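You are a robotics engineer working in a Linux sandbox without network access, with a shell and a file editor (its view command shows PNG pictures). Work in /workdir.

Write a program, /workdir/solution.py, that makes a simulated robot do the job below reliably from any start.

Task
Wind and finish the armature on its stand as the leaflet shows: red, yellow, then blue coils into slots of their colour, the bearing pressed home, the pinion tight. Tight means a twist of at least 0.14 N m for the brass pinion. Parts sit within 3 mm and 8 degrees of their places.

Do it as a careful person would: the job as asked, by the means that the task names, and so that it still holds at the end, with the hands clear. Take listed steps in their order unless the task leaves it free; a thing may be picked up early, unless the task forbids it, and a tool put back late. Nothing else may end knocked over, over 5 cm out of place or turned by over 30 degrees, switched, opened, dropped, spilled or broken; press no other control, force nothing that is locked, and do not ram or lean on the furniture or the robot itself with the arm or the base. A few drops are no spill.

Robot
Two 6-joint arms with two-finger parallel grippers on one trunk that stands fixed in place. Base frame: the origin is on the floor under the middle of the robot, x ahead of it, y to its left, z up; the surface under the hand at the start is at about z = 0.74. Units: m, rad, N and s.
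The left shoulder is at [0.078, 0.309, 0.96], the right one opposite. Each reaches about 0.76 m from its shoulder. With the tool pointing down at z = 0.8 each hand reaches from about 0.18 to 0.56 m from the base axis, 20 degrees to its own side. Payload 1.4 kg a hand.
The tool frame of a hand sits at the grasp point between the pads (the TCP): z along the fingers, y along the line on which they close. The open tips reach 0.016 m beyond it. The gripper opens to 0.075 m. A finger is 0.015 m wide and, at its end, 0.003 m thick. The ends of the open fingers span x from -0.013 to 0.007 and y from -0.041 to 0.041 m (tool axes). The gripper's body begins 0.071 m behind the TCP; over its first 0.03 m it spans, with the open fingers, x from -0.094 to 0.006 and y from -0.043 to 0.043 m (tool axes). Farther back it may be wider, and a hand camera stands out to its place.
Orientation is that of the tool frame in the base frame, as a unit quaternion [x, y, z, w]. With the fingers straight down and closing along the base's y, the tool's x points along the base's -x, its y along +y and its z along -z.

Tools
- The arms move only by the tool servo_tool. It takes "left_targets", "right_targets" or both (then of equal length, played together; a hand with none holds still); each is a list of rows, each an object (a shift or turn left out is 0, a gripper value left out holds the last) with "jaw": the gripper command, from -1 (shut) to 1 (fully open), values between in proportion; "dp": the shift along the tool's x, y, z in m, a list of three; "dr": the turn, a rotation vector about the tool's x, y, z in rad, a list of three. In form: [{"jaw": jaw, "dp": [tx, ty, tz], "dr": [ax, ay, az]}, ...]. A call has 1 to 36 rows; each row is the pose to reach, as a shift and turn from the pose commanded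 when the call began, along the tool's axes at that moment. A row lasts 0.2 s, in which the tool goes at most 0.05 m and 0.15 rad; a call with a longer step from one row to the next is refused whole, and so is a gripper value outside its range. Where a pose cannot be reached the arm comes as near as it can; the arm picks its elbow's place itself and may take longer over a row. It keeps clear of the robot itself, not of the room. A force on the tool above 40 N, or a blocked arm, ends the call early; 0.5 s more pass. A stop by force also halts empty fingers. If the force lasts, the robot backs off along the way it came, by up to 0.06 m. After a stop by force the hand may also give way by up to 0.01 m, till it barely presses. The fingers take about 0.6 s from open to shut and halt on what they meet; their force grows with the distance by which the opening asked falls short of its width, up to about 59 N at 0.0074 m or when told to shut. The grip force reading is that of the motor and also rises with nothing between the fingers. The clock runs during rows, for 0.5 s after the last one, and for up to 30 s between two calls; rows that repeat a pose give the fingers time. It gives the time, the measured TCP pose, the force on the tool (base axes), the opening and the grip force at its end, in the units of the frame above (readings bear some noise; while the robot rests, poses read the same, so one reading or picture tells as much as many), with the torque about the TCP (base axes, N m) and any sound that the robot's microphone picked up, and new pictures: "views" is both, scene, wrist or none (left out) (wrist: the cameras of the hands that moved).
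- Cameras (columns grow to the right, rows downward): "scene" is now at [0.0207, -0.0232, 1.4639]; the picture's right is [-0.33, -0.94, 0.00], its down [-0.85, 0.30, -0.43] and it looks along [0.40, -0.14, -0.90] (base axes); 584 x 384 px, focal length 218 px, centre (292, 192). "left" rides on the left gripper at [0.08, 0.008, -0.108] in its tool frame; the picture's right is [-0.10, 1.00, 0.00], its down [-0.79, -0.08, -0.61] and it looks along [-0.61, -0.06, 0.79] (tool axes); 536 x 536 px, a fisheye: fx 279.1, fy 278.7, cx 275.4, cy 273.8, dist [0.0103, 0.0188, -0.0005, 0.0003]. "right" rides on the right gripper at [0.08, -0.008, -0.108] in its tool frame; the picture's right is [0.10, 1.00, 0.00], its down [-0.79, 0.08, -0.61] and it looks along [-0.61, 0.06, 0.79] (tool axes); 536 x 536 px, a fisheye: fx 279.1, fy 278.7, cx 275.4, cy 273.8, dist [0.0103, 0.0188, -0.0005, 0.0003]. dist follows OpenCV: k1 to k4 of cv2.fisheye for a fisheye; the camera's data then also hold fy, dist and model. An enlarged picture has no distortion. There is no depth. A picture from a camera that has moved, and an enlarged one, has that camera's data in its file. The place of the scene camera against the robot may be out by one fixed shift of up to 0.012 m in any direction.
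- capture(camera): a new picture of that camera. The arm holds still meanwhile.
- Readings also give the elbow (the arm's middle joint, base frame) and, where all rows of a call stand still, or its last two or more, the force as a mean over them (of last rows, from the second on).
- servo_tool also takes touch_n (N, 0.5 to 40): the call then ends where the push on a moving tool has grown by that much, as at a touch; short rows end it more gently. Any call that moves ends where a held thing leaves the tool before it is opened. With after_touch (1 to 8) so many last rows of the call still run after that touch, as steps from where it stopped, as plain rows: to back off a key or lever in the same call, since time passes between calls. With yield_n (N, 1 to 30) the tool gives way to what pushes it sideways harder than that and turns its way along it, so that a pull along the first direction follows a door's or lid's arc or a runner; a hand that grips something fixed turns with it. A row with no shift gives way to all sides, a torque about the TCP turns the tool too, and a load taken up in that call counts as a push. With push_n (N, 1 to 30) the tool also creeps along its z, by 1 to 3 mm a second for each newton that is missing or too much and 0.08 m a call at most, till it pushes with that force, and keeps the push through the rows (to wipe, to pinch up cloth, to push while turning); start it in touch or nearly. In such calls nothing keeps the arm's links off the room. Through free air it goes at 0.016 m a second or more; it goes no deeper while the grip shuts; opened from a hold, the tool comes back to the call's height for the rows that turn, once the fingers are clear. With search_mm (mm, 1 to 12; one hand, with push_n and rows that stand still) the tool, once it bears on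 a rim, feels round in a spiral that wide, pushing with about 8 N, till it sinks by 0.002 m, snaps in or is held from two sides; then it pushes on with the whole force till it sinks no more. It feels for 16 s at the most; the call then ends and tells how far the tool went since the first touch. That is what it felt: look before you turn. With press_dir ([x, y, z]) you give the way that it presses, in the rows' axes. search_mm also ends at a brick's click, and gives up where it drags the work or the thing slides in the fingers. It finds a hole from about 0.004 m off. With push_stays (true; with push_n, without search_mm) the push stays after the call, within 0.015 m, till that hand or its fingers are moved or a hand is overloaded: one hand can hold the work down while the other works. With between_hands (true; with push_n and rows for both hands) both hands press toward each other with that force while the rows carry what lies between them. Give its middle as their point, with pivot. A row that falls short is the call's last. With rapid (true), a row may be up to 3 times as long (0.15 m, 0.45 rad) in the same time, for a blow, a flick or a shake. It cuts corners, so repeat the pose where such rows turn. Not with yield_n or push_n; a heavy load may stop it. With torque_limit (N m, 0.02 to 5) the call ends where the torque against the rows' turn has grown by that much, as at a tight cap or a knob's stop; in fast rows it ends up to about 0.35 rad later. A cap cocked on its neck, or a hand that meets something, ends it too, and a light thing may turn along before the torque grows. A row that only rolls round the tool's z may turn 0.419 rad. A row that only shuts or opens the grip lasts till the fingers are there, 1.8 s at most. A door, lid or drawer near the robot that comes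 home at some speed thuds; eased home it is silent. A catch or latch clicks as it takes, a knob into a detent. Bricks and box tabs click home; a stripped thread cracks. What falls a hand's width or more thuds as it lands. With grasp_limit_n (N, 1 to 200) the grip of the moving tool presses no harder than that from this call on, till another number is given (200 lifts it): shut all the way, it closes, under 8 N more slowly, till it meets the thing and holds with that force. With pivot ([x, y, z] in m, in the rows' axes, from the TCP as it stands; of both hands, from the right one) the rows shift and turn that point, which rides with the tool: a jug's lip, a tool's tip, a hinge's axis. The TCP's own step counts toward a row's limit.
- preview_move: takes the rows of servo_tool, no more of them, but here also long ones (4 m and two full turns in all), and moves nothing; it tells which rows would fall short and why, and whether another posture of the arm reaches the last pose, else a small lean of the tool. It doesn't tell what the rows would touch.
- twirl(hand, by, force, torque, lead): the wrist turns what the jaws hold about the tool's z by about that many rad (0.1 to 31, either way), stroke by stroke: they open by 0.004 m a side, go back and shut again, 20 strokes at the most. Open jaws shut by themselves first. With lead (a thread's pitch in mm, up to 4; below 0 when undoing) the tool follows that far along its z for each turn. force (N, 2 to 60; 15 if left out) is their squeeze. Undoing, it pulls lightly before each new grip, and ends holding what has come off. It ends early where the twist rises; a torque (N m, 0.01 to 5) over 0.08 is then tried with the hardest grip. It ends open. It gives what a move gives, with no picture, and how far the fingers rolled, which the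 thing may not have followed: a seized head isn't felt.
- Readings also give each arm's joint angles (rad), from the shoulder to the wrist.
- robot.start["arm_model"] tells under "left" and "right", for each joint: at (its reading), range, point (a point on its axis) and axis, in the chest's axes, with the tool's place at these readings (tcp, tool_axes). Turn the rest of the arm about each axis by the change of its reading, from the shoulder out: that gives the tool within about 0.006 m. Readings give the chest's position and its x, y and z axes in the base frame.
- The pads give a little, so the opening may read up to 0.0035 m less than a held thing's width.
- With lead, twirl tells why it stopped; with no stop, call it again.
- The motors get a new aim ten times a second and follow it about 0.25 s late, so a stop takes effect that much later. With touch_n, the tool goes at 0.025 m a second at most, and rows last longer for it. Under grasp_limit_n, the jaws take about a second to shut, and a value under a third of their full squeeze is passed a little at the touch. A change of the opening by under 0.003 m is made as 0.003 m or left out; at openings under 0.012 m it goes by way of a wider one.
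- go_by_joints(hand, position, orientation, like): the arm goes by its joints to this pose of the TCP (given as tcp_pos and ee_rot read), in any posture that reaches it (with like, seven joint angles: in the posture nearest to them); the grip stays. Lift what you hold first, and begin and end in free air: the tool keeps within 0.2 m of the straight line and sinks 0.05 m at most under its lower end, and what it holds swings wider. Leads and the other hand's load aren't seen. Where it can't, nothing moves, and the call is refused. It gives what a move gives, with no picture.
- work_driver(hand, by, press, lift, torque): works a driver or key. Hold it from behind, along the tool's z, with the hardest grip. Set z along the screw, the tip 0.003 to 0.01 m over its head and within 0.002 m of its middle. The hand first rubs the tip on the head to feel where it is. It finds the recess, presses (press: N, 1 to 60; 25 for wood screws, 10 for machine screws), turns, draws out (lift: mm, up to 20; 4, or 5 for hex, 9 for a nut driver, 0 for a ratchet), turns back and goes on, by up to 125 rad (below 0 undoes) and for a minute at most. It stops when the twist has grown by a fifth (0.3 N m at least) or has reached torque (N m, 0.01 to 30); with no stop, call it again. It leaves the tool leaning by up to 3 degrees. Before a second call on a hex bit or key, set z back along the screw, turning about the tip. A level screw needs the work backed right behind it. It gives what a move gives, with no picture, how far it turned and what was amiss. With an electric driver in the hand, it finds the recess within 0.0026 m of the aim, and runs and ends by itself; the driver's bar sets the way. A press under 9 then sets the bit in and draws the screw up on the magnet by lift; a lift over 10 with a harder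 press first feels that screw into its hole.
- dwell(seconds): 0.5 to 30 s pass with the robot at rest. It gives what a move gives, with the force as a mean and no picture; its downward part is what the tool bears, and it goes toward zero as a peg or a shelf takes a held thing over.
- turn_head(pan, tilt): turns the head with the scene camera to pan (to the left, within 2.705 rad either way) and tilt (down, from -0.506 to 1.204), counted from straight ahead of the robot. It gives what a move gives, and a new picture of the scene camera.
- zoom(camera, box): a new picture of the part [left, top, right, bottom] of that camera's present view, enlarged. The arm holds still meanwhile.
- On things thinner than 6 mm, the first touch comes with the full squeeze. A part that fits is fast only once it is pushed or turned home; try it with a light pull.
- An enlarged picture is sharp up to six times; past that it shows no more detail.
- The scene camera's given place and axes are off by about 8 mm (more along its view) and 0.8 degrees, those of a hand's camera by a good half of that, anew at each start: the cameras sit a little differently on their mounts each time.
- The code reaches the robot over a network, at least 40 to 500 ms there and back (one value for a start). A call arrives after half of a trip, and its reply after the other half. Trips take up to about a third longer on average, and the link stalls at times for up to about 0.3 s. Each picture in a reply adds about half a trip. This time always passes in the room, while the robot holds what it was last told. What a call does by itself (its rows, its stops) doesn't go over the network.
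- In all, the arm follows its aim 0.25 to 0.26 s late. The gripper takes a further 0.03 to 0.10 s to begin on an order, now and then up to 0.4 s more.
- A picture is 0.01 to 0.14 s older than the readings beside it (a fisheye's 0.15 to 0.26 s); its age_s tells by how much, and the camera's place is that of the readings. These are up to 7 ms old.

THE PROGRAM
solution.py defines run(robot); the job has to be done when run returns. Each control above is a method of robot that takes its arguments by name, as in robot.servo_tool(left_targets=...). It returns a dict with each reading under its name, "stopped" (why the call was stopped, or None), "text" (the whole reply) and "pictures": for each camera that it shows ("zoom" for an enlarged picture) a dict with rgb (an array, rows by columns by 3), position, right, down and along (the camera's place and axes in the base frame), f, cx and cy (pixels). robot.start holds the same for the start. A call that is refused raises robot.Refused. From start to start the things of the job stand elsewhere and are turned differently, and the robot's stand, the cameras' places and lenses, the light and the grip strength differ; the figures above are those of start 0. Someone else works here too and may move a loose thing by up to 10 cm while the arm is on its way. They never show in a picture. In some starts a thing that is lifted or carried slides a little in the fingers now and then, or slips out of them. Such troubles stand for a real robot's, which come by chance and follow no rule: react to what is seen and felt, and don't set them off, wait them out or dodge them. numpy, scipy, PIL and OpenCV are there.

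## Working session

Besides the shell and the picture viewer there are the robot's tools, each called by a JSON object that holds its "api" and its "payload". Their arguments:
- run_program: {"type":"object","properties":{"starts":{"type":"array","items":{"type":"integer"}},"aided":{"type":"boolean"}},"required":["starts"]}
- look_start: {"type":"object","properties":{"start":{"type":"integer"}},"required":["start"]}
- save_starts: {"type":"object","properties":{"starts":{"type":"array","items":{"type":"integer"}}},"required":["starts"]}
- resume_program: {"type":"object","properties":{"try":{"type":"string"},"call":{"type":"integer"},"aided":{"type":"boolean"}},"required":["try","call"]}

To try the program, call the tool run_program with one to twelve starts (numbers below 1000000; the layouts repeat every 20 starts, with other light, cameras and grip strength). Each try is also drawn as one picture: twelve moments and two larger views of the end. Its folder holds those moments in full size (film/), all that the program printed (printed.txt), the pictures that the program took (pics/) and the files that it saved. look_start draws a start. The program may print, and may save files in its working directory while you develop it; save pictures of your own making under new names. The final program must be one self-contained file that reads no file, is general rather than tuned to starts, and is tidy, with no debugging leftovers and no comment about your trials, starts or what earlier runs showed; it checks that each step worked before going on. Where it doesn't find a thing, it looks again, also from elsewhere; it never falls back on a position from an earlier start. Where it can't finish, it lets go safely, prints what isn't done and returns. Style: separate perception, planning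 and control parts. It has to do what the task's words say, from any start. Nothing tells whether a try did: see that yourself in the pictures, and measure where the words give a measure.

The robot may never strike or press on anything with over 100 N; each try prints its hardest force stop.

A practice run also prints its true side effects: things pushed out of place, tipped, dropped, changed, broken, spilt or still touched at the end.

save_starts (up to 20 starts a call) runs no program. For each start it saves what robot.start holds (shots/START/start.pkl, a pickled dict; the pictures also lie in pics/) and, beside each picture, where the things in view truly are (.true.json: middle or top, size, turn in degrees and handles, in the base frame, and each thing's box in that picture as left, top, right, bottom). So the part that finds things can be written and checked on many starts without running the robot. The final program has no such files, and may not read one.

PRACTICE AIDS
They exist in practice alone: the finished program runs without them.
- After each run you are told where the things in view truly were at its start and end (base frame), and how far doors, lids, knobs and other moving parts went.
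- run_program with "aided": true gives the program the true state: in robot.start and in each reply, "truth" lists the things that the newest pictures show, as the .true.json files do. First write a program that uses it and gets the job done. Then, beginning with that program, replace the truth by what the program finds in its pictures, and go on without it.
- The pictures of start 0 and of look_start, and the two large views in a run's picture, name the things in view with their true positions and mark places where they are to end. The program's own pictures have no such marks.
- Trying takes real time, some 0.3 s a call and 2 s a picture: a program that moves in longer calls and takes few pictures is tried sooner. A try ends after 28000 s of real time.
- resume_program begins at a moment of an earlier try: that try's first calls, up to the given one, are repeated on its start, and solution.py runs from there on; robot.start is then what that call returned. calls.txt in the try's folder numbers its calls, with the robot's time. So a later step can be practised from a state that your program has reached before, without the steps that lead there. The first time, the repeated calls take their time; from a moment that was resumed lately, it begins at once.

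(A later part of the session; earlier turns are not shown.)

```bash
cd /workdir; cat src/57_grasps.py src/60_arm.py
```

```text
# ======================================================================================
# Planning: which hand carries a thing, and how it takes hold of it
# ======================================================================================

SEAT, SOCKET_FLOOR, SOCKET_DEPTH = 105.7 * MM, BENCH + 11 * MM, 31 * MM
CORE_END, CORE_WEIGHT = -94.7 * MM * Z, 5.4
CORE_POINTS = rings((30, 0), (30, -26), (7, -60), (7, -94), count=12) * MM
COIL_DEPTH, COIL_ENTRY, COIL_GRIP = 34 * MM, 15 * MM, 20 * MM
COIL_WIDTH, COIL_OPENING = 50.4 * MM, 64 * MM
COIL_HOVER = pose((0, 3 * MM, 36 * MM))


def coil_mouths(name):
    """The two poses, in the core's frame, in which a coil of this colour stands on its slots."""
    first = 60 * list(COIL_COLOURS).index(name) - 90
    return [upright(ORIGIN, (first + half) * DEG) @ pose(5.95 * MM * Y) for half in (0, 180)]


def wound_core(name):
    """The core's shape while the coils of this colour go in."""
    return partial(core_shape, heads=COIL_HEIGHTS[name] - COIL_DEPTH / MM)


def rack_mouth(place, bow):
    return shifted(in_rack(place, bow), (RACK_TOP - RACK_FLOOR) * MM * Z)


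def coil_points(name):
    top = COIL_HEIGHTS[name]
    return np.array([(x, 0, z) for x in (-25, 25) for z in np.linspace(0, top - 5, 5)] + [(0, 6, top - 7), (0, 6, top)]) * MM


def lifted(frame, *heights):
    return [shifted(frame, height * Z) for height in heights]


def rating(hand, tools, opening, but=()):
    """How well a hand takes these poses: 0 with room to spare, less near a limit, an obstacle or a stretched elbow."""
    margin, elbow = 20 * DEG, 1.0
    for tool in tools:
        joints = hand.kinematics.solve(tool)
        margin = min(margin, hand.kinematics.margin(joints))
        if margin < 3 * DEG:
            return -np.inf
        elbow = min(elbow, joints[2])
    points = hand_points(opening, hand.mount)
    room = min(hand.obstacles.clearance(apply(tool, points), but) for tool in tools)
    return -0.5 * (20 - margin / DEG) - 1.5 * max(9 - margin / DEG, 0) - 150 * (1 - elbow) ** 2 - 3 * max(8 - room / MM, 0)


def plan_core(hands, core, seat):
    """The hand, its grasp, and the way round that the core goes into the stand."""
    best = (-np.inf,)
    for hand in hands:
        for turn in np.arange(0, 360, 10) * DEG:
            grasp = hand_at(-13 * MM * Z, turn, 15 * DEG)
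            for goal in (seat, seat @ upright(ORIGIN, np.pi)):
                cost = sum(wrap(facing(frame @ grasp) - hand.kinematics.bearing(frame[:3, 3])) ** 2 for frame in (core, goal))
                if -cost > best[0]:
                    score = rating(hand, lifted(core @ grasp, 0, 0.06) + lifted(goal @ grasp, 0, 0.055), hand.OPEN, ("core",)) - cost
                    best = max(best, (score, hand, grasp, inverse(seat) @ goal), key=lambda plan: plan[0])
    if best[0] < -45:
        raise Unfinished("no hand can bring the core to the stand")
    return best[1:]


Carry = namedtuple("Carry", "score hand grasp place into")


def coil_grasp(name, side, tilt):
    return hand_at((COIL_HEIGHTS[name] * MM - COIL_GRIP) * Z, side * np.pi / 2, tilt * DEG)


def plan_coil(hands, bench, place, gone, mouths):
    """For each mouth, the score and the carries that bring a coil there: at once, or by way of free places in the rack."""
    name, bow = bench.coils[place]

    @cache
    def ease(hand, station, side, tilt):
        grasp = coil_grasp(name, side, tilt)
        if isinstance(station, int):
            mouth = bench.places["core"] @ mouths[station]
            return rating(hand, [mouth @ grasp, shifted(mouth @ COIL_HOVER @ grasp, 0.005 * Z)], COIL_OPENING, (*gone, *ARMATURE))
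        if station[1] < 0:
            return ease(hand, (station[0], 1), -side, tilt)
        return rating(hand, lifted(bench.places["rack"] @ in_rack(*station) @ grasp, 0, 0.02, 0.055), COIL_OPENING, (*gone, "rack"))

    def extend(routes, end):
        best = -np.inf, []
        for (start, (score, carries)), hand, side, tilt in product(routes.items(), hands, (1, -1), range(4, 49, 4)):
            score += ease(hand, start, side, tilt) - 8 - 0.2 * abs(tilt - 27) - 0.5 * max(tilt - 34, 0)
            if score > best[0] and score + ease(hand, end, side, tilt) > best[0]:
                score += ease(hand, end, side, tilt)
                best = score, carries + [Carry(score, hand, coil_grasp(name, side, tilt), start[0], end)]
        return best

    routes = first = {(place, bow): (0.0, [])}
    for _ in range(2):
        routes = {end: extend(routes, end) for end in product(bench.free_places() | gone, (1, -1))} | first
    return [extend(routes, k) for k in range(len(mouths))]


def plan_winding(hands, bench, name, mouths):
    """The carries for the coil of this colour that goes first; the last one ends at the index of its mouth."""
    places, options = {place for place, coil in bench.coils.items() if coil[0] == name}, []
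    for place in places:
        later = [plan_coil(hands, bench, other, places, mouths) for other in places - {place}]
        for k, (score, carries) in enumerate(plan_coil(hands, bench, place, {place}, mouths)):
            options.append((score + sum(max(plans[k - 1][0], -100) for plans in later), score, carries))
    _, score, carries = max(options, key=lambda option: option[0])
    if score < -90:
        raise Unfinished(f"no hand can bring a {name} coil to its slots")
    return carries


RING_SEATS = {BAND: 1.2 * MM, COLLAR: 28.5 * MM, FAN: 36 * MM, BEARING: 46.9 * MM, PINION: 55.2 * MM}
RING_GRIPS = {BAND: 4 * MM, COLLAR: 2.8 * MM, FAN: 2.8 * MM, BEARING: 2.8 * MM, PINION: 8 * MM}
ARMATURE = ("core", "coils", *(f"fitted {ring.name}" for ring in RINGS))
TOP, SHOULDER, HEADS = SHAFT_TOP * MM, 47 * MM, 27 * MM
RING_GATES = {BAND: [(HEADS, 1 * MM)], COLLAR: [(TOP, 0.8 * MM), (SHOULDER, 0.5 * MM)],
              FAN: [(TOP, 0.8 * MM), (SHOULDER, 0.5 * MM)], BEARING: [(TOP, 0.45 * MM)], PINION: [(TOP, 0.45 * MM)]}
RING_DROPS = {BAND: 4 * MM, COLLAR: 36 * MM, FAN: 40 * MM, BEARING: 58 * MM, PINION: 62 * MM}
RING_RESTS = {BAND: 3.5 * MM, COLLAR: 30.5 * MM, FAN: 38 * MM, BEARING: 52 * MM, PINION: 62.5 * MM}
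SCREW_TILT, SCREW_OPENING, TIGHT = 10 * DEG, 38 * MM, 0.35


def ring_opening(ring):
    return min(2 * ring.radius + 18 * MM, Arm.OPEN)


def ring_squeeze(ring):
    return 15 if ring is BAND else 35


def ring_points(ring):
    return rings((ring.radius, 0), (ring.radius, ring.height), count=12)


def facing(tool):
    """The heading in which a hand's camera looks."""
    return np.arctan2(-tool[0, 1], tool[1, 1])


def over(core, height, grasp, heading):
    """The tool's pose that holds a ring on the core's axis, at this height."""
    return core @ upright(height * Z, heading - heading_of(core) - facing(grasp)) @ grasp


def best_heading(hand, tip, tilt, opening, heights, but):
    """The score and the heading with which a hand best brings its tips to a point and sees it."""
    best = -np.inf, 0.0
    for turn in sorted(range(-105, 106, 15), key=abs):
        cost, heading = 0.03 * abs(turn), hand.kinematics.bearing(tip) + turn * DEG
        if -cost > best[0]:
            tools = lifted(hand_at(tip, heading, tilt), *heights)
            sight = np.linspace(apply(tools[0], hand.mount[:3, 3]), tip + 0.02 * Z, 12)
            blocked = max(0.012 - hand.obstacles.clearance(sight, but), 0) / MM
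            best = max(best, (rating(hand, tools, opening, but) - cost - blocked, heading))
    return best


def plan_ring(hands, ring, place, core):
    """The hand, its tilt, and its headings on the bench and at the shaft, for fitting a ring."""
    best, grip, opening = (-np.inf,), RING_GRIPS[ring] * Z, ring_opening(ring)
    for tilt in (20, 25, 15, 30, 10, 35, 40):
        for hand in hands:
            cost = 0.3 * abs(tilt - 20)
            if -cost - 1 > best[0]:
                pick = best_heading(hand, place[:3, 3] + grip, tilt * DEG, opening, (0, 0.04), (ring.name,))
                put = best_heading(hand, apply(core, grip), tilt * DEG, opening, (RING_SEATS[ring], 0.09), ARMATURE)
                best = max(best, (pick[0] + put[0] - cost, hand, tilt * DEG, pick[1], put[1]), key=lambda plan: plan[0])
    if best[0] < -45:
        raise Unfinished(f"no hand can bring the {ring.name} to the shaft")
    return best[1:]


def plan_strokes(hands, tip):
    """The hand that turns farthest about the upright through this point, and its first and last heading."""
    best = (0.0,)
    for hand in hands:
        bearing, ends = hand.kinematics.bearing(tip), []
        for way in (1, -1):
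            fits = lambda turn: hand.kinematics.margin(hand.kinematics.solve(hand_at(tip, bearing + way * turn, SCREW_TILT))) > 6 * DEG
            ends.append(bearing + way * max(takewhile(fits, np.arange(0, 91, 10) * DEG), default=0))
        best = max(best, (ends[0] - ends[1], hand, *ends), key=lambda plan: plan[0])
    if best[0] < 30 * DEG:
        raise Unfinished("no hand can turn the pinion")
    return best[1:]


# ======================================================================================
# Control: one arm with soft, sticky joints
# ======================================================================================

class Unfinished(Exception):
    """A step that could not be done."""


class Mishap(Unfinished):
    """Something went amiss that a fresh look and a new try may put right."""


def eased(rows):
    """The parts of a way that are done after each row, where it takes so many rows at full pace."""
    count = max(1, int(np.ceil(1.5 * rows)))
    even = np.arange(1, count + 1) / count
    return even - 0.7 * np.sin(2 * np.pi * even) / (2 * np.pi)


class Arm:
    """Moves one arm by its joints, leading each by as much as its friction holds it back."""

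    OPEN = 75 * MM
    STEP, TURN, ROWS, JERK = 0.045, 0.135, 36, 0.013
    SAG = np.array([-2, -3.2, -5.5, -0.7, -0.5, -0.5]) * 1e-3
    FRICTION = np.array([10.5, 33, 19.5, 27.5, 19, 17.5]) * 1e-3
    FRICTION_BY_REACH = np.array([0, 55, 0, 0, 0, 0]) * 1e-3
    PRELOAD = np.array([4, 0, 0, 0, 7, 7]) * 1e-3
    STIFFNESS = np.array([80.0, 80, 80, 10, 10, 10])
    READING_ERRORS = np.array([15, 15, 15, 60, 60, 60, 12, 12, 8]) * 1e-3
    SIGHTING_ERRORS = spread(3, 0.4, 0.7)

    def __init__(self, robot, side):
        self.robot, self.side = robot, side
        self.as_read = self.kinematics = Kinematics(robot.start, side)
        self.errors, self.doubt = np.zeros(9), np.diag(self.READING_ERRORS ** 2)
        self.aim, self.weight = self.as_read.home.copy(), 0.0
        self.leads = {sign: self.SAG + sign * self.FRICTION for sign in (-1, 1)}
        self.note(robot.start)

    def note(self, reply):
        """Takes in the readings of a reply; the joint angles are refined by the finer pose reading."""
        read = lambda name: np.array(reply[f"{self.side}_{name}"], float)
        coarse = read("joint angles")[JOINTS]
        tool, jacobian = self.as_read.chain(coarse)
        miss = difference(pose(read("tcp_pos"), Rotation.from_quat(read("ee_rot")).as_matrix()), tool)
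        weights = np.repeat([3.0, 0.5], 3)
        self.joints = coarse + np.linalg.lstsq(np.vstack([jacobian * weights[:, None], np.eye(6)]),
                                               np.r_[miss * weights, np.zeros(6)], rcond=None)[0]
        self.tool = self.kinematics.forward(self.joints)
        self.force, self.width, self.reply = read("force"), float(read("width")), reply

    def calibrate(self, seen, known):
        """Learns the errors of the readings from a landmark; returns where it is seen with them removed."""
        in_hand = inverse(self.tool) @ seen
        slope = np.hstack([self.kinematics.chain(self.joints)[1], np.eye(6, 3)])
        gain = self.doubt @ slope.T @ np.linalg.inv(slope @ self.doubt @ slope.T + np.diag(self.SIGHTING_ERRORS ** 2))
        self.errors = self.errors + gain @ difference(known @ inverse(in_hand), self.tool)
        self.doubt = self.doubt - gain @ slope @ self.doubt
        self.kinematics = self.as_read.corrected(self.errors)
        self.tool = self.kinematics.forward(self.joints)
        return self.tool @ in_hand

    def send(self, aims, opening=None, **options):
        """Plays these joint aims, a row each; a step too long for one row is split."""
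        aims = np.clip(aims, self.kinematics.low + 0.004, self.kinematics.high - 0.004)
        rows, last = [], self.aim
        for aim in aims:
            step = difference(self.as_read.forward(aim), self.as_read.forward(last))
            count = int(max(norm(step[:3]) / self.STEP, norm(step[3:]) / self.TURN)) + 1
            rows += [last + (aim - last) * (k + 1) / count for k in range(count)]
            last = aim
        jaw = {} if opening is None else {"jaw": float(np.clip(2 * opening / self.OPEN - 1, -1, 1))}
        for first in range(0, len(rows), self.ROWS):
            part = rows[first:first + self.ROWS]
            back = inverse(self.as_read.forward(self.aim))
            steps = [back @ self.as_read.forward(aim) for aim in part]
            targets = [{"dp": step[:3, 3].tolist(), "dr": rotation_vector(step[:3, :3]).tolist(), **jaw} for step in steps]
            self.note(self.robot.servo_tool(**{f"{self.side}_targets": targets}, **options))
            self.aim = self.joints.copy() if "the measured one" in self.reply["text"] else part[-1]
            if self.reply["stopped"]:
                return False
        return True

    def aim_for(self, joints, ways=0):
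        """The aim that draws each joint its way (1 or -1), or leaves it to friction with room to either side (0)."""
        rise = self.kinematics.chain(joints)[1][2]
        friction = (self.leads[1] - self.leads[-1]) / 2 + self.FRICTION_BY_REACH * (rise[3] - rise[1] - 0.44)
        middle = joints + self.weight * rise / self.STIFFNESS + (self.leads[1] + self.leads[-1]) / 2
        return middle + np.where(ways, ways * friction, self.PRELOAD)

    def led(self, path):
        """The aims that draw the joints along this path, which begins where they are."""
        aims, ways = [], np.zeros(6)
        for before, after in zip(path, path[1:]):
            moving = (np.abs(after - before) > 2e-4) & (np.abs(path - path[0]).max(0) > 1.5e-3)
            ways = np.where(moving, np.sign(after - before), ways)
            if not aims:
                aims.append(0.15 * self.aim_for(before) + 0.85 * self.aim_for(before, ways))
            aims.append(self.aim_for(after, ways))
        return aims

    def follow(self, path, opening=None, learn=0.0):
        """Runs along a joint path and comes to rest at its end; learns this share of what the joints fall short."""
        path = np.array([self.joints, *path])
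        aims = self.led(path)
        if not self.send(aims + [aims[-1], self.aim_for(path[-1])], opening):
            raise Mishap(self.reply["stopped"])
        way, miss = path[-1] - path[-2], np.clip(path[-1] - self.joints, -0.01, 0.01)
        for sign in (-1, 1):
            self.leads[sign] += learn * miss * ((sign * way > 2e-4) & (sign * (path[-1] - path[0]) > 0.002))

    def joints_for(self, goal, joints=None):
        joints = self.kinematics.solve(goal, joints)
        if self.kinematics.margin(joints) < 0:
            raise Unfinished(f"the {self.side} arm cannot reach {goal[:3, 3].round(3)}")
        return joints

    def travel(self, route, opening=None, pace=0.035):
        """Goes through free air by way of these joint angles."""
        path, last = [], self.joints
        for joints in route:
            step = difference(self.kinematics.forward(joints), self.kinematics.forward(last))
            length = max(norm(step[:3]), norm(step[3:]) / 3, np.abs(joints - last).max() / 3)
            if length > 1e-3 or joints is route[-1]:
                path += list(last + eased(length / pace)[:, None] * (joints - last))
                last = joints
        self.follow(path, opening, 0.3)

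    def line(self, goal, pace):
        step, joints, path = difference(goal, self.tool), self.joints, []
        swing = np.abs(self.joints_for(goal) - joints)[:4].max()
        for share in eased(max(norm(step[:3]), norm(step[3:]) / 3, swing / 3.5) / pace):
            joints = self.joints_for(nudged(self.tool, share * step), joints)
            path.append(joints)
        return path

    def slide(self, goal, opening=None, pace=0.008, learn=0.5):
        """Goes to a pose along a straight line."""
        self.follow(self.line(goal, pace), opening, learn)

    def dipped(self, point, depth):
        """The joints once the shoulder alone has lowered this point of the tool; that way it cannot stray."""
        shoulder = self.kinematics.chain(self.joints)[1][:, 1]
        rise = shoulder[2] + np.cross(shoulder[3:], point - self.tool[:3, 3])[2]
        return self.joints - depth / rise * np.eye(6)[1]

    def dip(self, point, depth, learn=0.0):
        step = self.dipped(point, depth) - self.joints
        self.follow(self.joints + eased(abs(depth) / 0.004)[:, None] * step, learn=learn)

    def push(self, force):
        """Bears down on what the tool touches, through the shoulder; tells whether something snapped home."""
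        aims = []
        for share in (0.15, 0.3, 0.45, 0.6, 0.75, 0.9, 1, 1, 1, 1, 0.75, 0.5, 0.25, 0):
            self.weight = -share * force
            aims.append(self.aim_for(self.joints, np.eye(6)[1]))
        self.send(aims)
        snapped = "snap" in str(self.reply.get("heard"))
        self.send([self.aim_for(self.joints)] * 2)
        return snapped

    def settle(self, goal, slack):
        """Slides to a pose and makes sure of its height."""
        self.slide(goal)
        for _ in range(3):
            if abs(self.tool[2, 3] - goal[2, 3]) > slack:
                self.dip(self.tool[:3, 3], self.tool[2, 3] - goal[2, 3], 0.8)

    def trim(self, point, shift, tolerance, turn=0.0):
        """Shifts a point of the tool sideways, and turns it about the upright, by the wrist's joints alone.

        A joint at rest breaks loose with a jerk, so for a small step it goes past its goal and comes back.
        """
        carried, goal, start = apply(inverse(self.tool), point), point + shift, self.tool
        for _ in range(8):
            point, jacobian = apply(self.tool, carried), self.kinematics.chain(self.joints)[1][:, 3:]
            slope = np.vstack([(jacobian[:3] + np.cross(jacobian[3:].T, point - self.tool[:3, 3]).T)[:2], jacobian[5]])
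            miss, step = np.r_[(goal - point)[:2], turn - difference(self.tool, start)[5]], np.zeros(6)
            count = 3 if abs(miss[2]) > 0.8 * DEG else 2
            step[3:3 + count] = np.linalg.solve(slope[:count, :count], miss[:count])
            step[3:5] *= np.abs(step[3:5]) * np.linalg.norm(slope[:2, :2], axis=0) > 0.65 * tolerance
            if not step.any() or abs(goal[2] - point[2]) > 5 * MM or norm(miss[:2]) > 6 * MM:
                return
            past = self.joints + step + np.sign(step) * (np.abs(step) < self.JERK) * self.JERK
            self.follow([past, past, self.joints + step], learn=0.2)

    def swung(self, point, turns):
        """The path that turns the hand about the upright through a point while shoulder and elbow stand still."""
        free, weights = [0, 3, 4, 5], np.array([1, 1, 0.2, 0.03, 0.03, 0.3])
        path, joints = [], self.joints.copy()
        for turn in turns:
            goal = upright(point, turn) @ pose(-point) @ self.tool
            for _ in range(3):
                tool, jacobian = self.kinematics.chain(joints)
                joints[free] += np.linalg.lstsq(jacobian[:, free] * weights[:, None], difference(goal, tool) * weights, rcond=None)[0]
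            path.append(joints.copy())
        return path

    def swing(self, point, turn):
        self.follow(self.swung(point, turn * eased(abs(turn) / 0.125)))

    def twist(self, point, turn, torque):
        """Turns what the fingers hold, step by step, till it resists with this torque; tells whether it did."""
        way, resisted = int(np.sign(turn * self.kinematics.chain(self.joints)[1][5, 5])), 0.0
        for aim in self.led(np.array([self.joints, *self.swung(point, np.arange(0, turn, np.sign(turn) * 0.05)[1:])])):
            if resisted < torque and self.send([aim]):
                resisted = way * (self.aim - self.joints - self.leads[way])[5] * self.STIFFNESS[5]
                log("    twist %.2f" % resisted, "%.1f" % (self.joints[5] / DEG), "w %.1f" % (self.width / MM))  #dev
        self.send([self.aim_for(self.joints)] * 2)
        return resisted >= torque

    def set_jaw(self, opening, rows=1, **options):
        self.send([self.aim] * rows, opening, **options)
```

```bash
cd /workdir; cat src/65_hand.py src/70_bench.py; cat dev/dbg.py dev/full.py dev/rest.py
```

```text
# ======================================================================================
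# Control: cameras, and an arm that sees what it does
# ======================================================================================

class Camera:
    def __init__(self, robot, name, picture):
        self.robot, self.name = robot, name
        self.lens, self.white = View(picture), bench_white(picture)

    def look(self, point, radius):
        """An enlarged picture that shows this much round a point."""
        half = radius * self.lens.pixels_per_metre(point) * self.lens.size / self.lens.size.min()
        half = np.clip(half, self.lens.size / 12, 0.45 * self.lens.size)
        middle = np.clip(self.lens.project(point), half, self.lens.size - half)
        box = np.rint(np.r_[middle - half, middle + half]).astype(int).tolist()
        view = View(self.robot.zoom(camera=self.name, box=box)["pictures"]["zoom"], self.white)
        view.pose = self.lens.pose
        return view


class Hand(Arm):
    """An arm with its camera, which keeps clear of the obstacles."""

    def __init__(self, robot, side, obstacles):
        super().__init__(robot, side)
        self.camera = Camera(robot, side, robot.start["pictures"][side])
        self.mount = inverse(self.tool) @ self.camera.lens.pose
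        self.obstacles, self.parked, self.fingers_seen = obstacles, False, False
        self.grasp, self.load, self.source, self.gripped = None, np.zeros((0, 3)), None, 0.0

    def look(self, point, radius):
        self.camera.lens.pose = self.tool @ self.mount
        return self.camera.look(point, radius)

    def find_fingers(self):
        """Learns how the camera truly sits from where it sees the fingers."""
        view, shape = self.look(self.tool[:3, 3], 0.058), partial(fingers_shape, self.width)
        sight = unit(self.tool[:3, 3] - view.eye)
        starts = [slide_onto(view, shape, shifted(self.tool, depth * sight), 0.016)[0] for depth in (-0.008, 0, 0.008)]
        fit = max((fit_shape([view], shape, self.tool, spread(8, 0.6, 0.6), 4 * MM, start) for start in starts), key=lambda fit: fit.share)
        if fit.share > 0.6:
            self.mount, self.fingers_seen = inverse(fit.pose) @ view.pose, True

    def go(self, goal, opening=None):
        """Goes to a pose over whatever stands in the way."""
        points, self.parked = hand_points(max(self.width, opening or 0), self.mount), False
        if self.grasp is not None:
            points = np.vstack([points, apply(inverse(self.grasp), self.load)])
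        route = plan_route(self.kinematics, self.joints, self.joints_for(goal), points, self.obstacles)
        if route is None:
            raise Unfinished(f"the {self.side} hand has no free way to {goal[:3, 3].round(3)}")
        self.travel(route, opening)

    def park(self):
        out = 1 if self.side == "left" else -1
        if not self.parked:
            self.go(pose((0.22, out * 0.5, 1.0), hand_axes(out * 45 * DEG, 10 * DEG)), self.OPEN)
        self.parked = True

    @property
    def held(self):
        """The pose of the thing in the fingers."""
        return self.tool @ inverse(self.grasp)

    def rise(self, height):
        """Goes straight up or, at the end of its reach, swings up by the shoulder."""
        goal = shifted(self.tool, height * Z)
        if self.kinematics.margin(self.kinematics.solve(goal)) > 2 * DEG:
            self.slide(goal, learn=0)
        else:
            self.dip(self.tool[:3, 3], -height)

    def line_up(self, sight, point, tolerance, slack=3 * MM):
        """Looks and corrects till a point of the tool is where the goal that sight() gives would put it."""
        for attempt in range(8):
            goal = sight()
            miss, turn = apply(goal, point()) - apply(self.tool, point()), difference(goal, self.tool)[3:]
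            if abs(miss[2]) > slack or norm(miss[:2]) > 4 * MM or norm(turn) > 2.5 * DEG:
                self.slide(goal)
            elif max(norm(miss[:2]) / tolerance, abs(turn[2]) / (1.5 * DEG)) > max(1, attempt / 4):
                self.trim(apply(self.tool, point()), miss, tolerance, turn[2])
            else:
                return
        raise Mishap(f"the {self.side} hand does not come to rest where it should")

    def insert(self, name, sight, end, depth, tolerance):
        """Lowers the held thing's end, a point in its own frame, this deep into a hole.

        sight(hidden) gives the tool's pose for that end at the hole's mouth, while so much of the thing is hidden.
        """
        def above():
            nonlocal mouth
            mouth = sight(0.0)
            return shifted(mouth, 6 * MM * Z)

        mouth = sight(0.0)
        self.slide(shifted(mouth, 0.02 * Z))
        for _ in range(4):
            self.line_up(above, lambda: apply(inverse(self.grasp), end), tolerance)
            self.slide(shifted(mouth, -depth * Z), learn=0)
            if (sight(depth) - self.tool)[2, 3] > 0.55 * depth:
                return
            self.rise(0.014)
        raise Mishap(f"the {name} does not go in")

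    def grip(self, name, width, force):
        """Shuts the fingers on a thing of this width."""
        self.set_jaw(width - 10 * MM, 3, grasp_limit_n=force)
        if not -4.5 * MM < self.width - width < 2.5 * MM:
            raise Mishap(f"the {name} is not between the fingers")
        self.gripped = self.width

    def lift(self, grasp, load, height, weight=0.0):
        """Takes up what the fingers have gripped; load is its outline, as points in its own frame."""
        self.grasp, self.load, self.weight, self.source = grasp, load, weight, self.tool
        self.rise(height)

    def release(self, opening):
        if self.weight:
            self.weight = 0.0
            self.send([self.aim_for(self.joints)] * 2)
        self.set_jaw(min(opening, self.OPEN), 3)
        self.grasp = self.source = None

    def withdraw(self):
        """Puts back where it came from what is still carried, lets go and parks."""
        if self.parked:
            return
        self.set_jaw(None)
        if self.source is not None and abs(self.width - self.gripped) < 3.5 * MM:
            with suppress(Unfinished):
                self.go(shifted(self.source, 0.04 * Z))
                self.slide(self.source, learn=0)
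        self.weight *= self.width > self.gripped - 3.5 * MM
        self.release(self.width + 14 * MM)
        with suppress(Unfinished):
            self.rise(0.03)
        self.park()


# ======================================================================================
# The job: where things are, and looking for them
# ======================================================================================

class Bench:
    """What is known of the things on the bench, from the head's camera."""

    TILES = [(0.47, -0.3), (0.47, -0.02), (0.47, 0.2), (0.33, -0.45), (0.6, -0.45), (0.3, -0.15), (0.6, -0.15), (0.35, 0.3)]

    def __init__(self, robot):
        self.robot, self.obstacles = robot, Obstacles()
        self.places, self.coils, self.leaflet, self.camera = {}, {}, None, None
        self.obstacles.post("unseen", ORIGIN, (1000, 175))

    def turn_head(self, pan=-0.2, tilt=0.8):
        self.camera = Camera(self.robot, "scene", self.robot.turn_head(pan=pan, tilt=tilt)["pictures"]["scene"])

    def note_leaflet(self):
        self.leaflet = find_leaflet(self.camera.look(np.array([0.55, -0.08, BENCH]), 0.36))
        if self.leaflet is not None:
            left, right = self.leaflet
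            frame = upright(right, np.arctan2(*(left - right)[1::-1]))
            self.obstacles.walls("leaflet", frame, *[((0, -20 - 0.25 * top), (norm(left - right) / MM, -20 - 0.25 * top), 30, top)
                                                     for top in (40, 90, 150, 210, 280)])

    def could_stand(self, thing, eye, point):
        taken = [name for name in ("stand", "rack", "holder") if name in self.obstacles.groups and name != thing.name]
        free = all(self.obstacles.clearance(point[None], set(self.obstacles.groups) - {name}) > 0 for name in taken)
        foot = np.r_[point[:2], BENCH]
        return 0.18 < point[0] < 0.78 and abs(point[1]) < 0.7 and free and before_leaflet(self.leaflet, eye, foot)

    def survey(self, things, look=None, tiles=TILES, radius=0.17):
        """Looks over the bench for these things, with the head unless told otherwise; returns those not found."""
        missing, look = list(things), look or self.camera.look
        for x, y in tiles:
            if not missing:
                break
            view = look(np.array([x, y, BENCH]), radius)
            for thing in list(missing):
                for guess, score in thing.sightings(view, partial(self.could_stand, thing, view.eye))[:2]:
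                    if score > 0.45 and self.confirm(thing, guess, look):
                        missing.remove(thing)
                        break
        return missing

    def confirm(self, thing, guess, look):
        view = look(guess[:3, 3], thing.radius * 1.6 + 0.01)
        start, score = thing.best_heading(view, guess, 4 * MM) if not thing.squared else slide_onto(view, thing.shape, guess, 0.012)
        fit = fit_shape([view], thing.shape, start, spread(8, 0.7, 4), 3 * MM)
        log("  found", thing.name, mm(on_bench(view, fit.pose, thing.origin)[:3, 3]), "%.2f %.2f" % (score, fit.share))  #dev
        if score < 0.5 and fit.share < 0.5:
            return False
        self.note(thing, upright(on_bench(view, fit.pose, thing.origin)[:3, 3], wrap(heading_of(fit.pose), np.pi)))
        return True

    def note(self, thing, frame):
        self.places[thing.name] = frame
        if thing is STAND:
            self.obstacles.walls("stand", frame, *[((x, -45), (x, 45), 18, 14) for x in (-33, 0, 33)], ((0, 0), (0, 0), 21, 43))
        elif thing is RACK:
            self.obstacles.walls("rack", frame, *[((x, -110), (x, 110), 19, RACK_TOP) for x in (-18, 18)])
        elif thing is CORE:
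            top = (frame[2, 3] - BENCH) / MM
            self.obstacles.post("core", frame[:3, 3], (30, top), (7, top + 29), (5.5, top + 67))
            if "stand" not in self.places or norm((frame - self.places["stand"])[:2, 3]) > 0.04:
                self.obstacles.post("holder", frame[:3, 3], (26, 28))
        else:
            self.obstacles.post(thing.name, frame[:3, 3], (thing.radius / MM, thing.height / MM))

    def note_coil(self, place, name, bow):
        self.coils[place] = name, bow
        y = RACK_PLACES[place] + 2 * bow
        self.obstacles.walls(place, self.places["rack"], ((-21, y), (21, y), 4.5, RACK_FLOOR + COIL_HEIGHTS[name]))

    def free_places(self):
        return set(range(len(RACK_PLACES))) - set(self.coils)

    def survey_coils(self):
        rack = self.places["rack"]
        for place in list(self.coils):
            self.forget(place)
        for place, coil in find_coils(self.camera.look(rack[:3, 3] + 0.03 * Z, 0.095), rack).items():
            self.note_coil(place, *coil)

    def forget(self, name):
        for record in (self.places, self.coils, self.obstacles.groups):
            record.pop(name, None)


# ---- development harness (not part of the final program)
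import pickle,io,os,time,traceback
np.set_printoptions(precision=2,suppress=True,linewidth=200)
class Proxy:
    def __init__(s,robot,calls=0): s.robot=robot; s.calls=calls; s.start=robot.start; s.Refused=robot.Refused; s.truth={}
    def __getattr__(s,name):
        f=getattr(s.robot,name)
        def call(**k):
            s.calls+=1; r=f(**k)
            for t in (r.get('truth') or []): s.truth.setdefault(t['name'],[]); 
            if r.get('truth'): s.last_truth=r['truth']
            if 'zoom' in (r.get('pictures') or {}): s.rgb=r['pictures']['zoom']['rgb']
            with open('replies.txt','a') as fh: fh.write('[%d] %s %s\n%s\n'%(s.calls,name,{a:(len(b) if a.endswith('targets') else b) for a,b in k.items()},r['text']))
            if r.get('stopped'): print('   [%d] STOPPED %s'%(s.calls,r['stopped']))
            if r.get('heard'): print('   [%d] heard %s'%(s.calls,r['heard']))
            return r
        return call
PX=None
class _P(pickle.Pickler):
    def persistent_id(s,o):
        if isinstance(o,Proxy): return 'PX'
        if isinstance(o,Thing) or (callable(o) and getattr(o,'__name__',None) in globals() and globals()[o.__name__] is o and getattr(o,'__module__',None)==__name__):
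            return next((k for k,v in globals().items() if v is o),None)
class _U(pickle.Unpickler):
    def persistent_load(s,k): return globals()[k]
def checkpoint(name,job):
    with open('ck_%s.pkl'%name,'wb') as f: _P(f).dump((PX.calls,job))
    print('== checkpoint',name,'call',PX.calls)
def restore(robot,path):
    global PX
    PX=Proxy(robot); PX.calls,job=_U(open(path,'rb')).load(); return job
def begin(robot):
    global PX
    PX=Proxy(robot); return PX
def mm(v): return np.round(np.asarray(v)*1e3,1)
def show(d): return '%s %s'%(mm(d[:3]),np.round(np.degrees(d[3:]),1))
def log(*a): print('[%d]'%PX.calls,*a)
def _overlay(view,shape,frame):
    im=np.clip(view.rgb*(150/max(60,np.median(view.rgb))),0,255).astype(np.uint8)
    p=Probes(view,shape,frame); p.scan(5); m=p.misses(frame) if len(p.points) else []
    for uv,x in zip(p.pixels,m):
        cv2.circle(im,tuple(np.rint(uv*8).astype(int)),9,(0,255,0) if abs(x)<1.2 else (255,160,0) if abs(x)<6 else (255,0,255),-1,cv2.LINE_AA,3)
    return im
_locate=locate
def locate(view,shape,guess,leeway,reach):
    fit=_locate(view,shape,guess,leeway,reach); name=getattr(shape,'func',shape).__name__[:-6]
    os.makedirs('fits',exist_ok=True)
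    cv2.imwrite('fits/%03d_%s.jpg'%(PX.calls,name),_overlay(view,shape,fit.pose)[...,::-1],[1,92])
    with open('fits/%03d_%s.pkl'%(PX.calls,name),'wb') as f: _P(f).dump((view.pose,PX.calls,shape,guess,leeway,reach,fit.pose))
    with open('fits/log.txt','a') as f: f.write('[%d] %s share %.2f off %s doubt %s\n'%(PX.calls,name,fit.share,show(difference(fit.pose,guess)),show(fit.doubt)))
    return fit
class J: pass
def rep(a,goal,tag):
    log(tag,show(difference(goal,a.tool)),'dq',mm(a.aim-a.joints),'F',a.force,'w %.1f'%(a.width*1e3))
_follow=Arm.follow
def _f(s,path,opening=None,learn=0.0):
    q0=s.joints.copy(); leads={k:v.copy() for k,v in s.leads.items()}; path=list(path)
    try: _follow(s,path,opening,learn)
    finally:
        with open('moves.pkl','ab') as f: pickle.dump((PX.calls,s.side,q0,np.array(path),s.joints.copy(),leads,s.weight,learn,s.aim.copy()),f)
Arm.follow=_f
def keep(name,v): pickle.dump((v.rgb.astype(np.float16),v.pose,v.focal,v.centre),open('%s.pkl'%name,'wb'))
_look=Camera.look
def _l(s,point,radius):
    v=_look(s,point,radius); os.makedirs('views',exist_ok=True)
    pickle.dump((s.white,v.pose,v.focal,v.centre,cv2.imencode('.png',PX.rgb)[1]),open('views/%03d.pkl'%PX.calls,'wb')); return v
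Camera.look=_l
import sys,builtins
def log(*a):
    with open('log.txt','a') as f: builtins.print('[%d]'%PX.calls,*a,file=f)
    if VERBOSE: builtins.print('[%d]'%PX.calls,*a)
VERBOSE=False
def print(*a,**k):
    if k: return builtins.print(*a,**k)
    log(*a)
    if not VERBOSE and not str(a[0]).startswith('=='): builtins.print('[%d]'%PX.calls,*a)
_run=run
_persist=Job.persist
def _p(s,step):
    r=_persist(s,step); n=getattr(step,'args',None); n=(n[0] if isinstance(n[0],str) else n[0].name) if n else step.__name__
    checkpoint(n,s); return r
Job.persist=_p
def run(robot):
    try: _run(begin(robot))
    except Exception: print(traceback.format_exc()[-1200:])
def carry_on(robot,path,skip):
    job=restore(robot,path)
    for h in job.hands: h.set_jaw(None)
    steps=job.steps()[skip:]
    try:
        while steps:
            job.persist(steps[0][1]); steps.pop(0)
    except (Unfinished,robot.Refused) as reason: print('stopped',reason); print(traceback.format_exc()[-900:])
    job.stand_clear()
_persist=Job.persist
def _p(s,step):
    r=_persist(s,step); n=getattr(step,'args',None); n=(n[0] if isinstance(n[0],str) else n[0].name) if n else step.__name__
    checkpoint(n,s); return r
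Job.persist=_p
```

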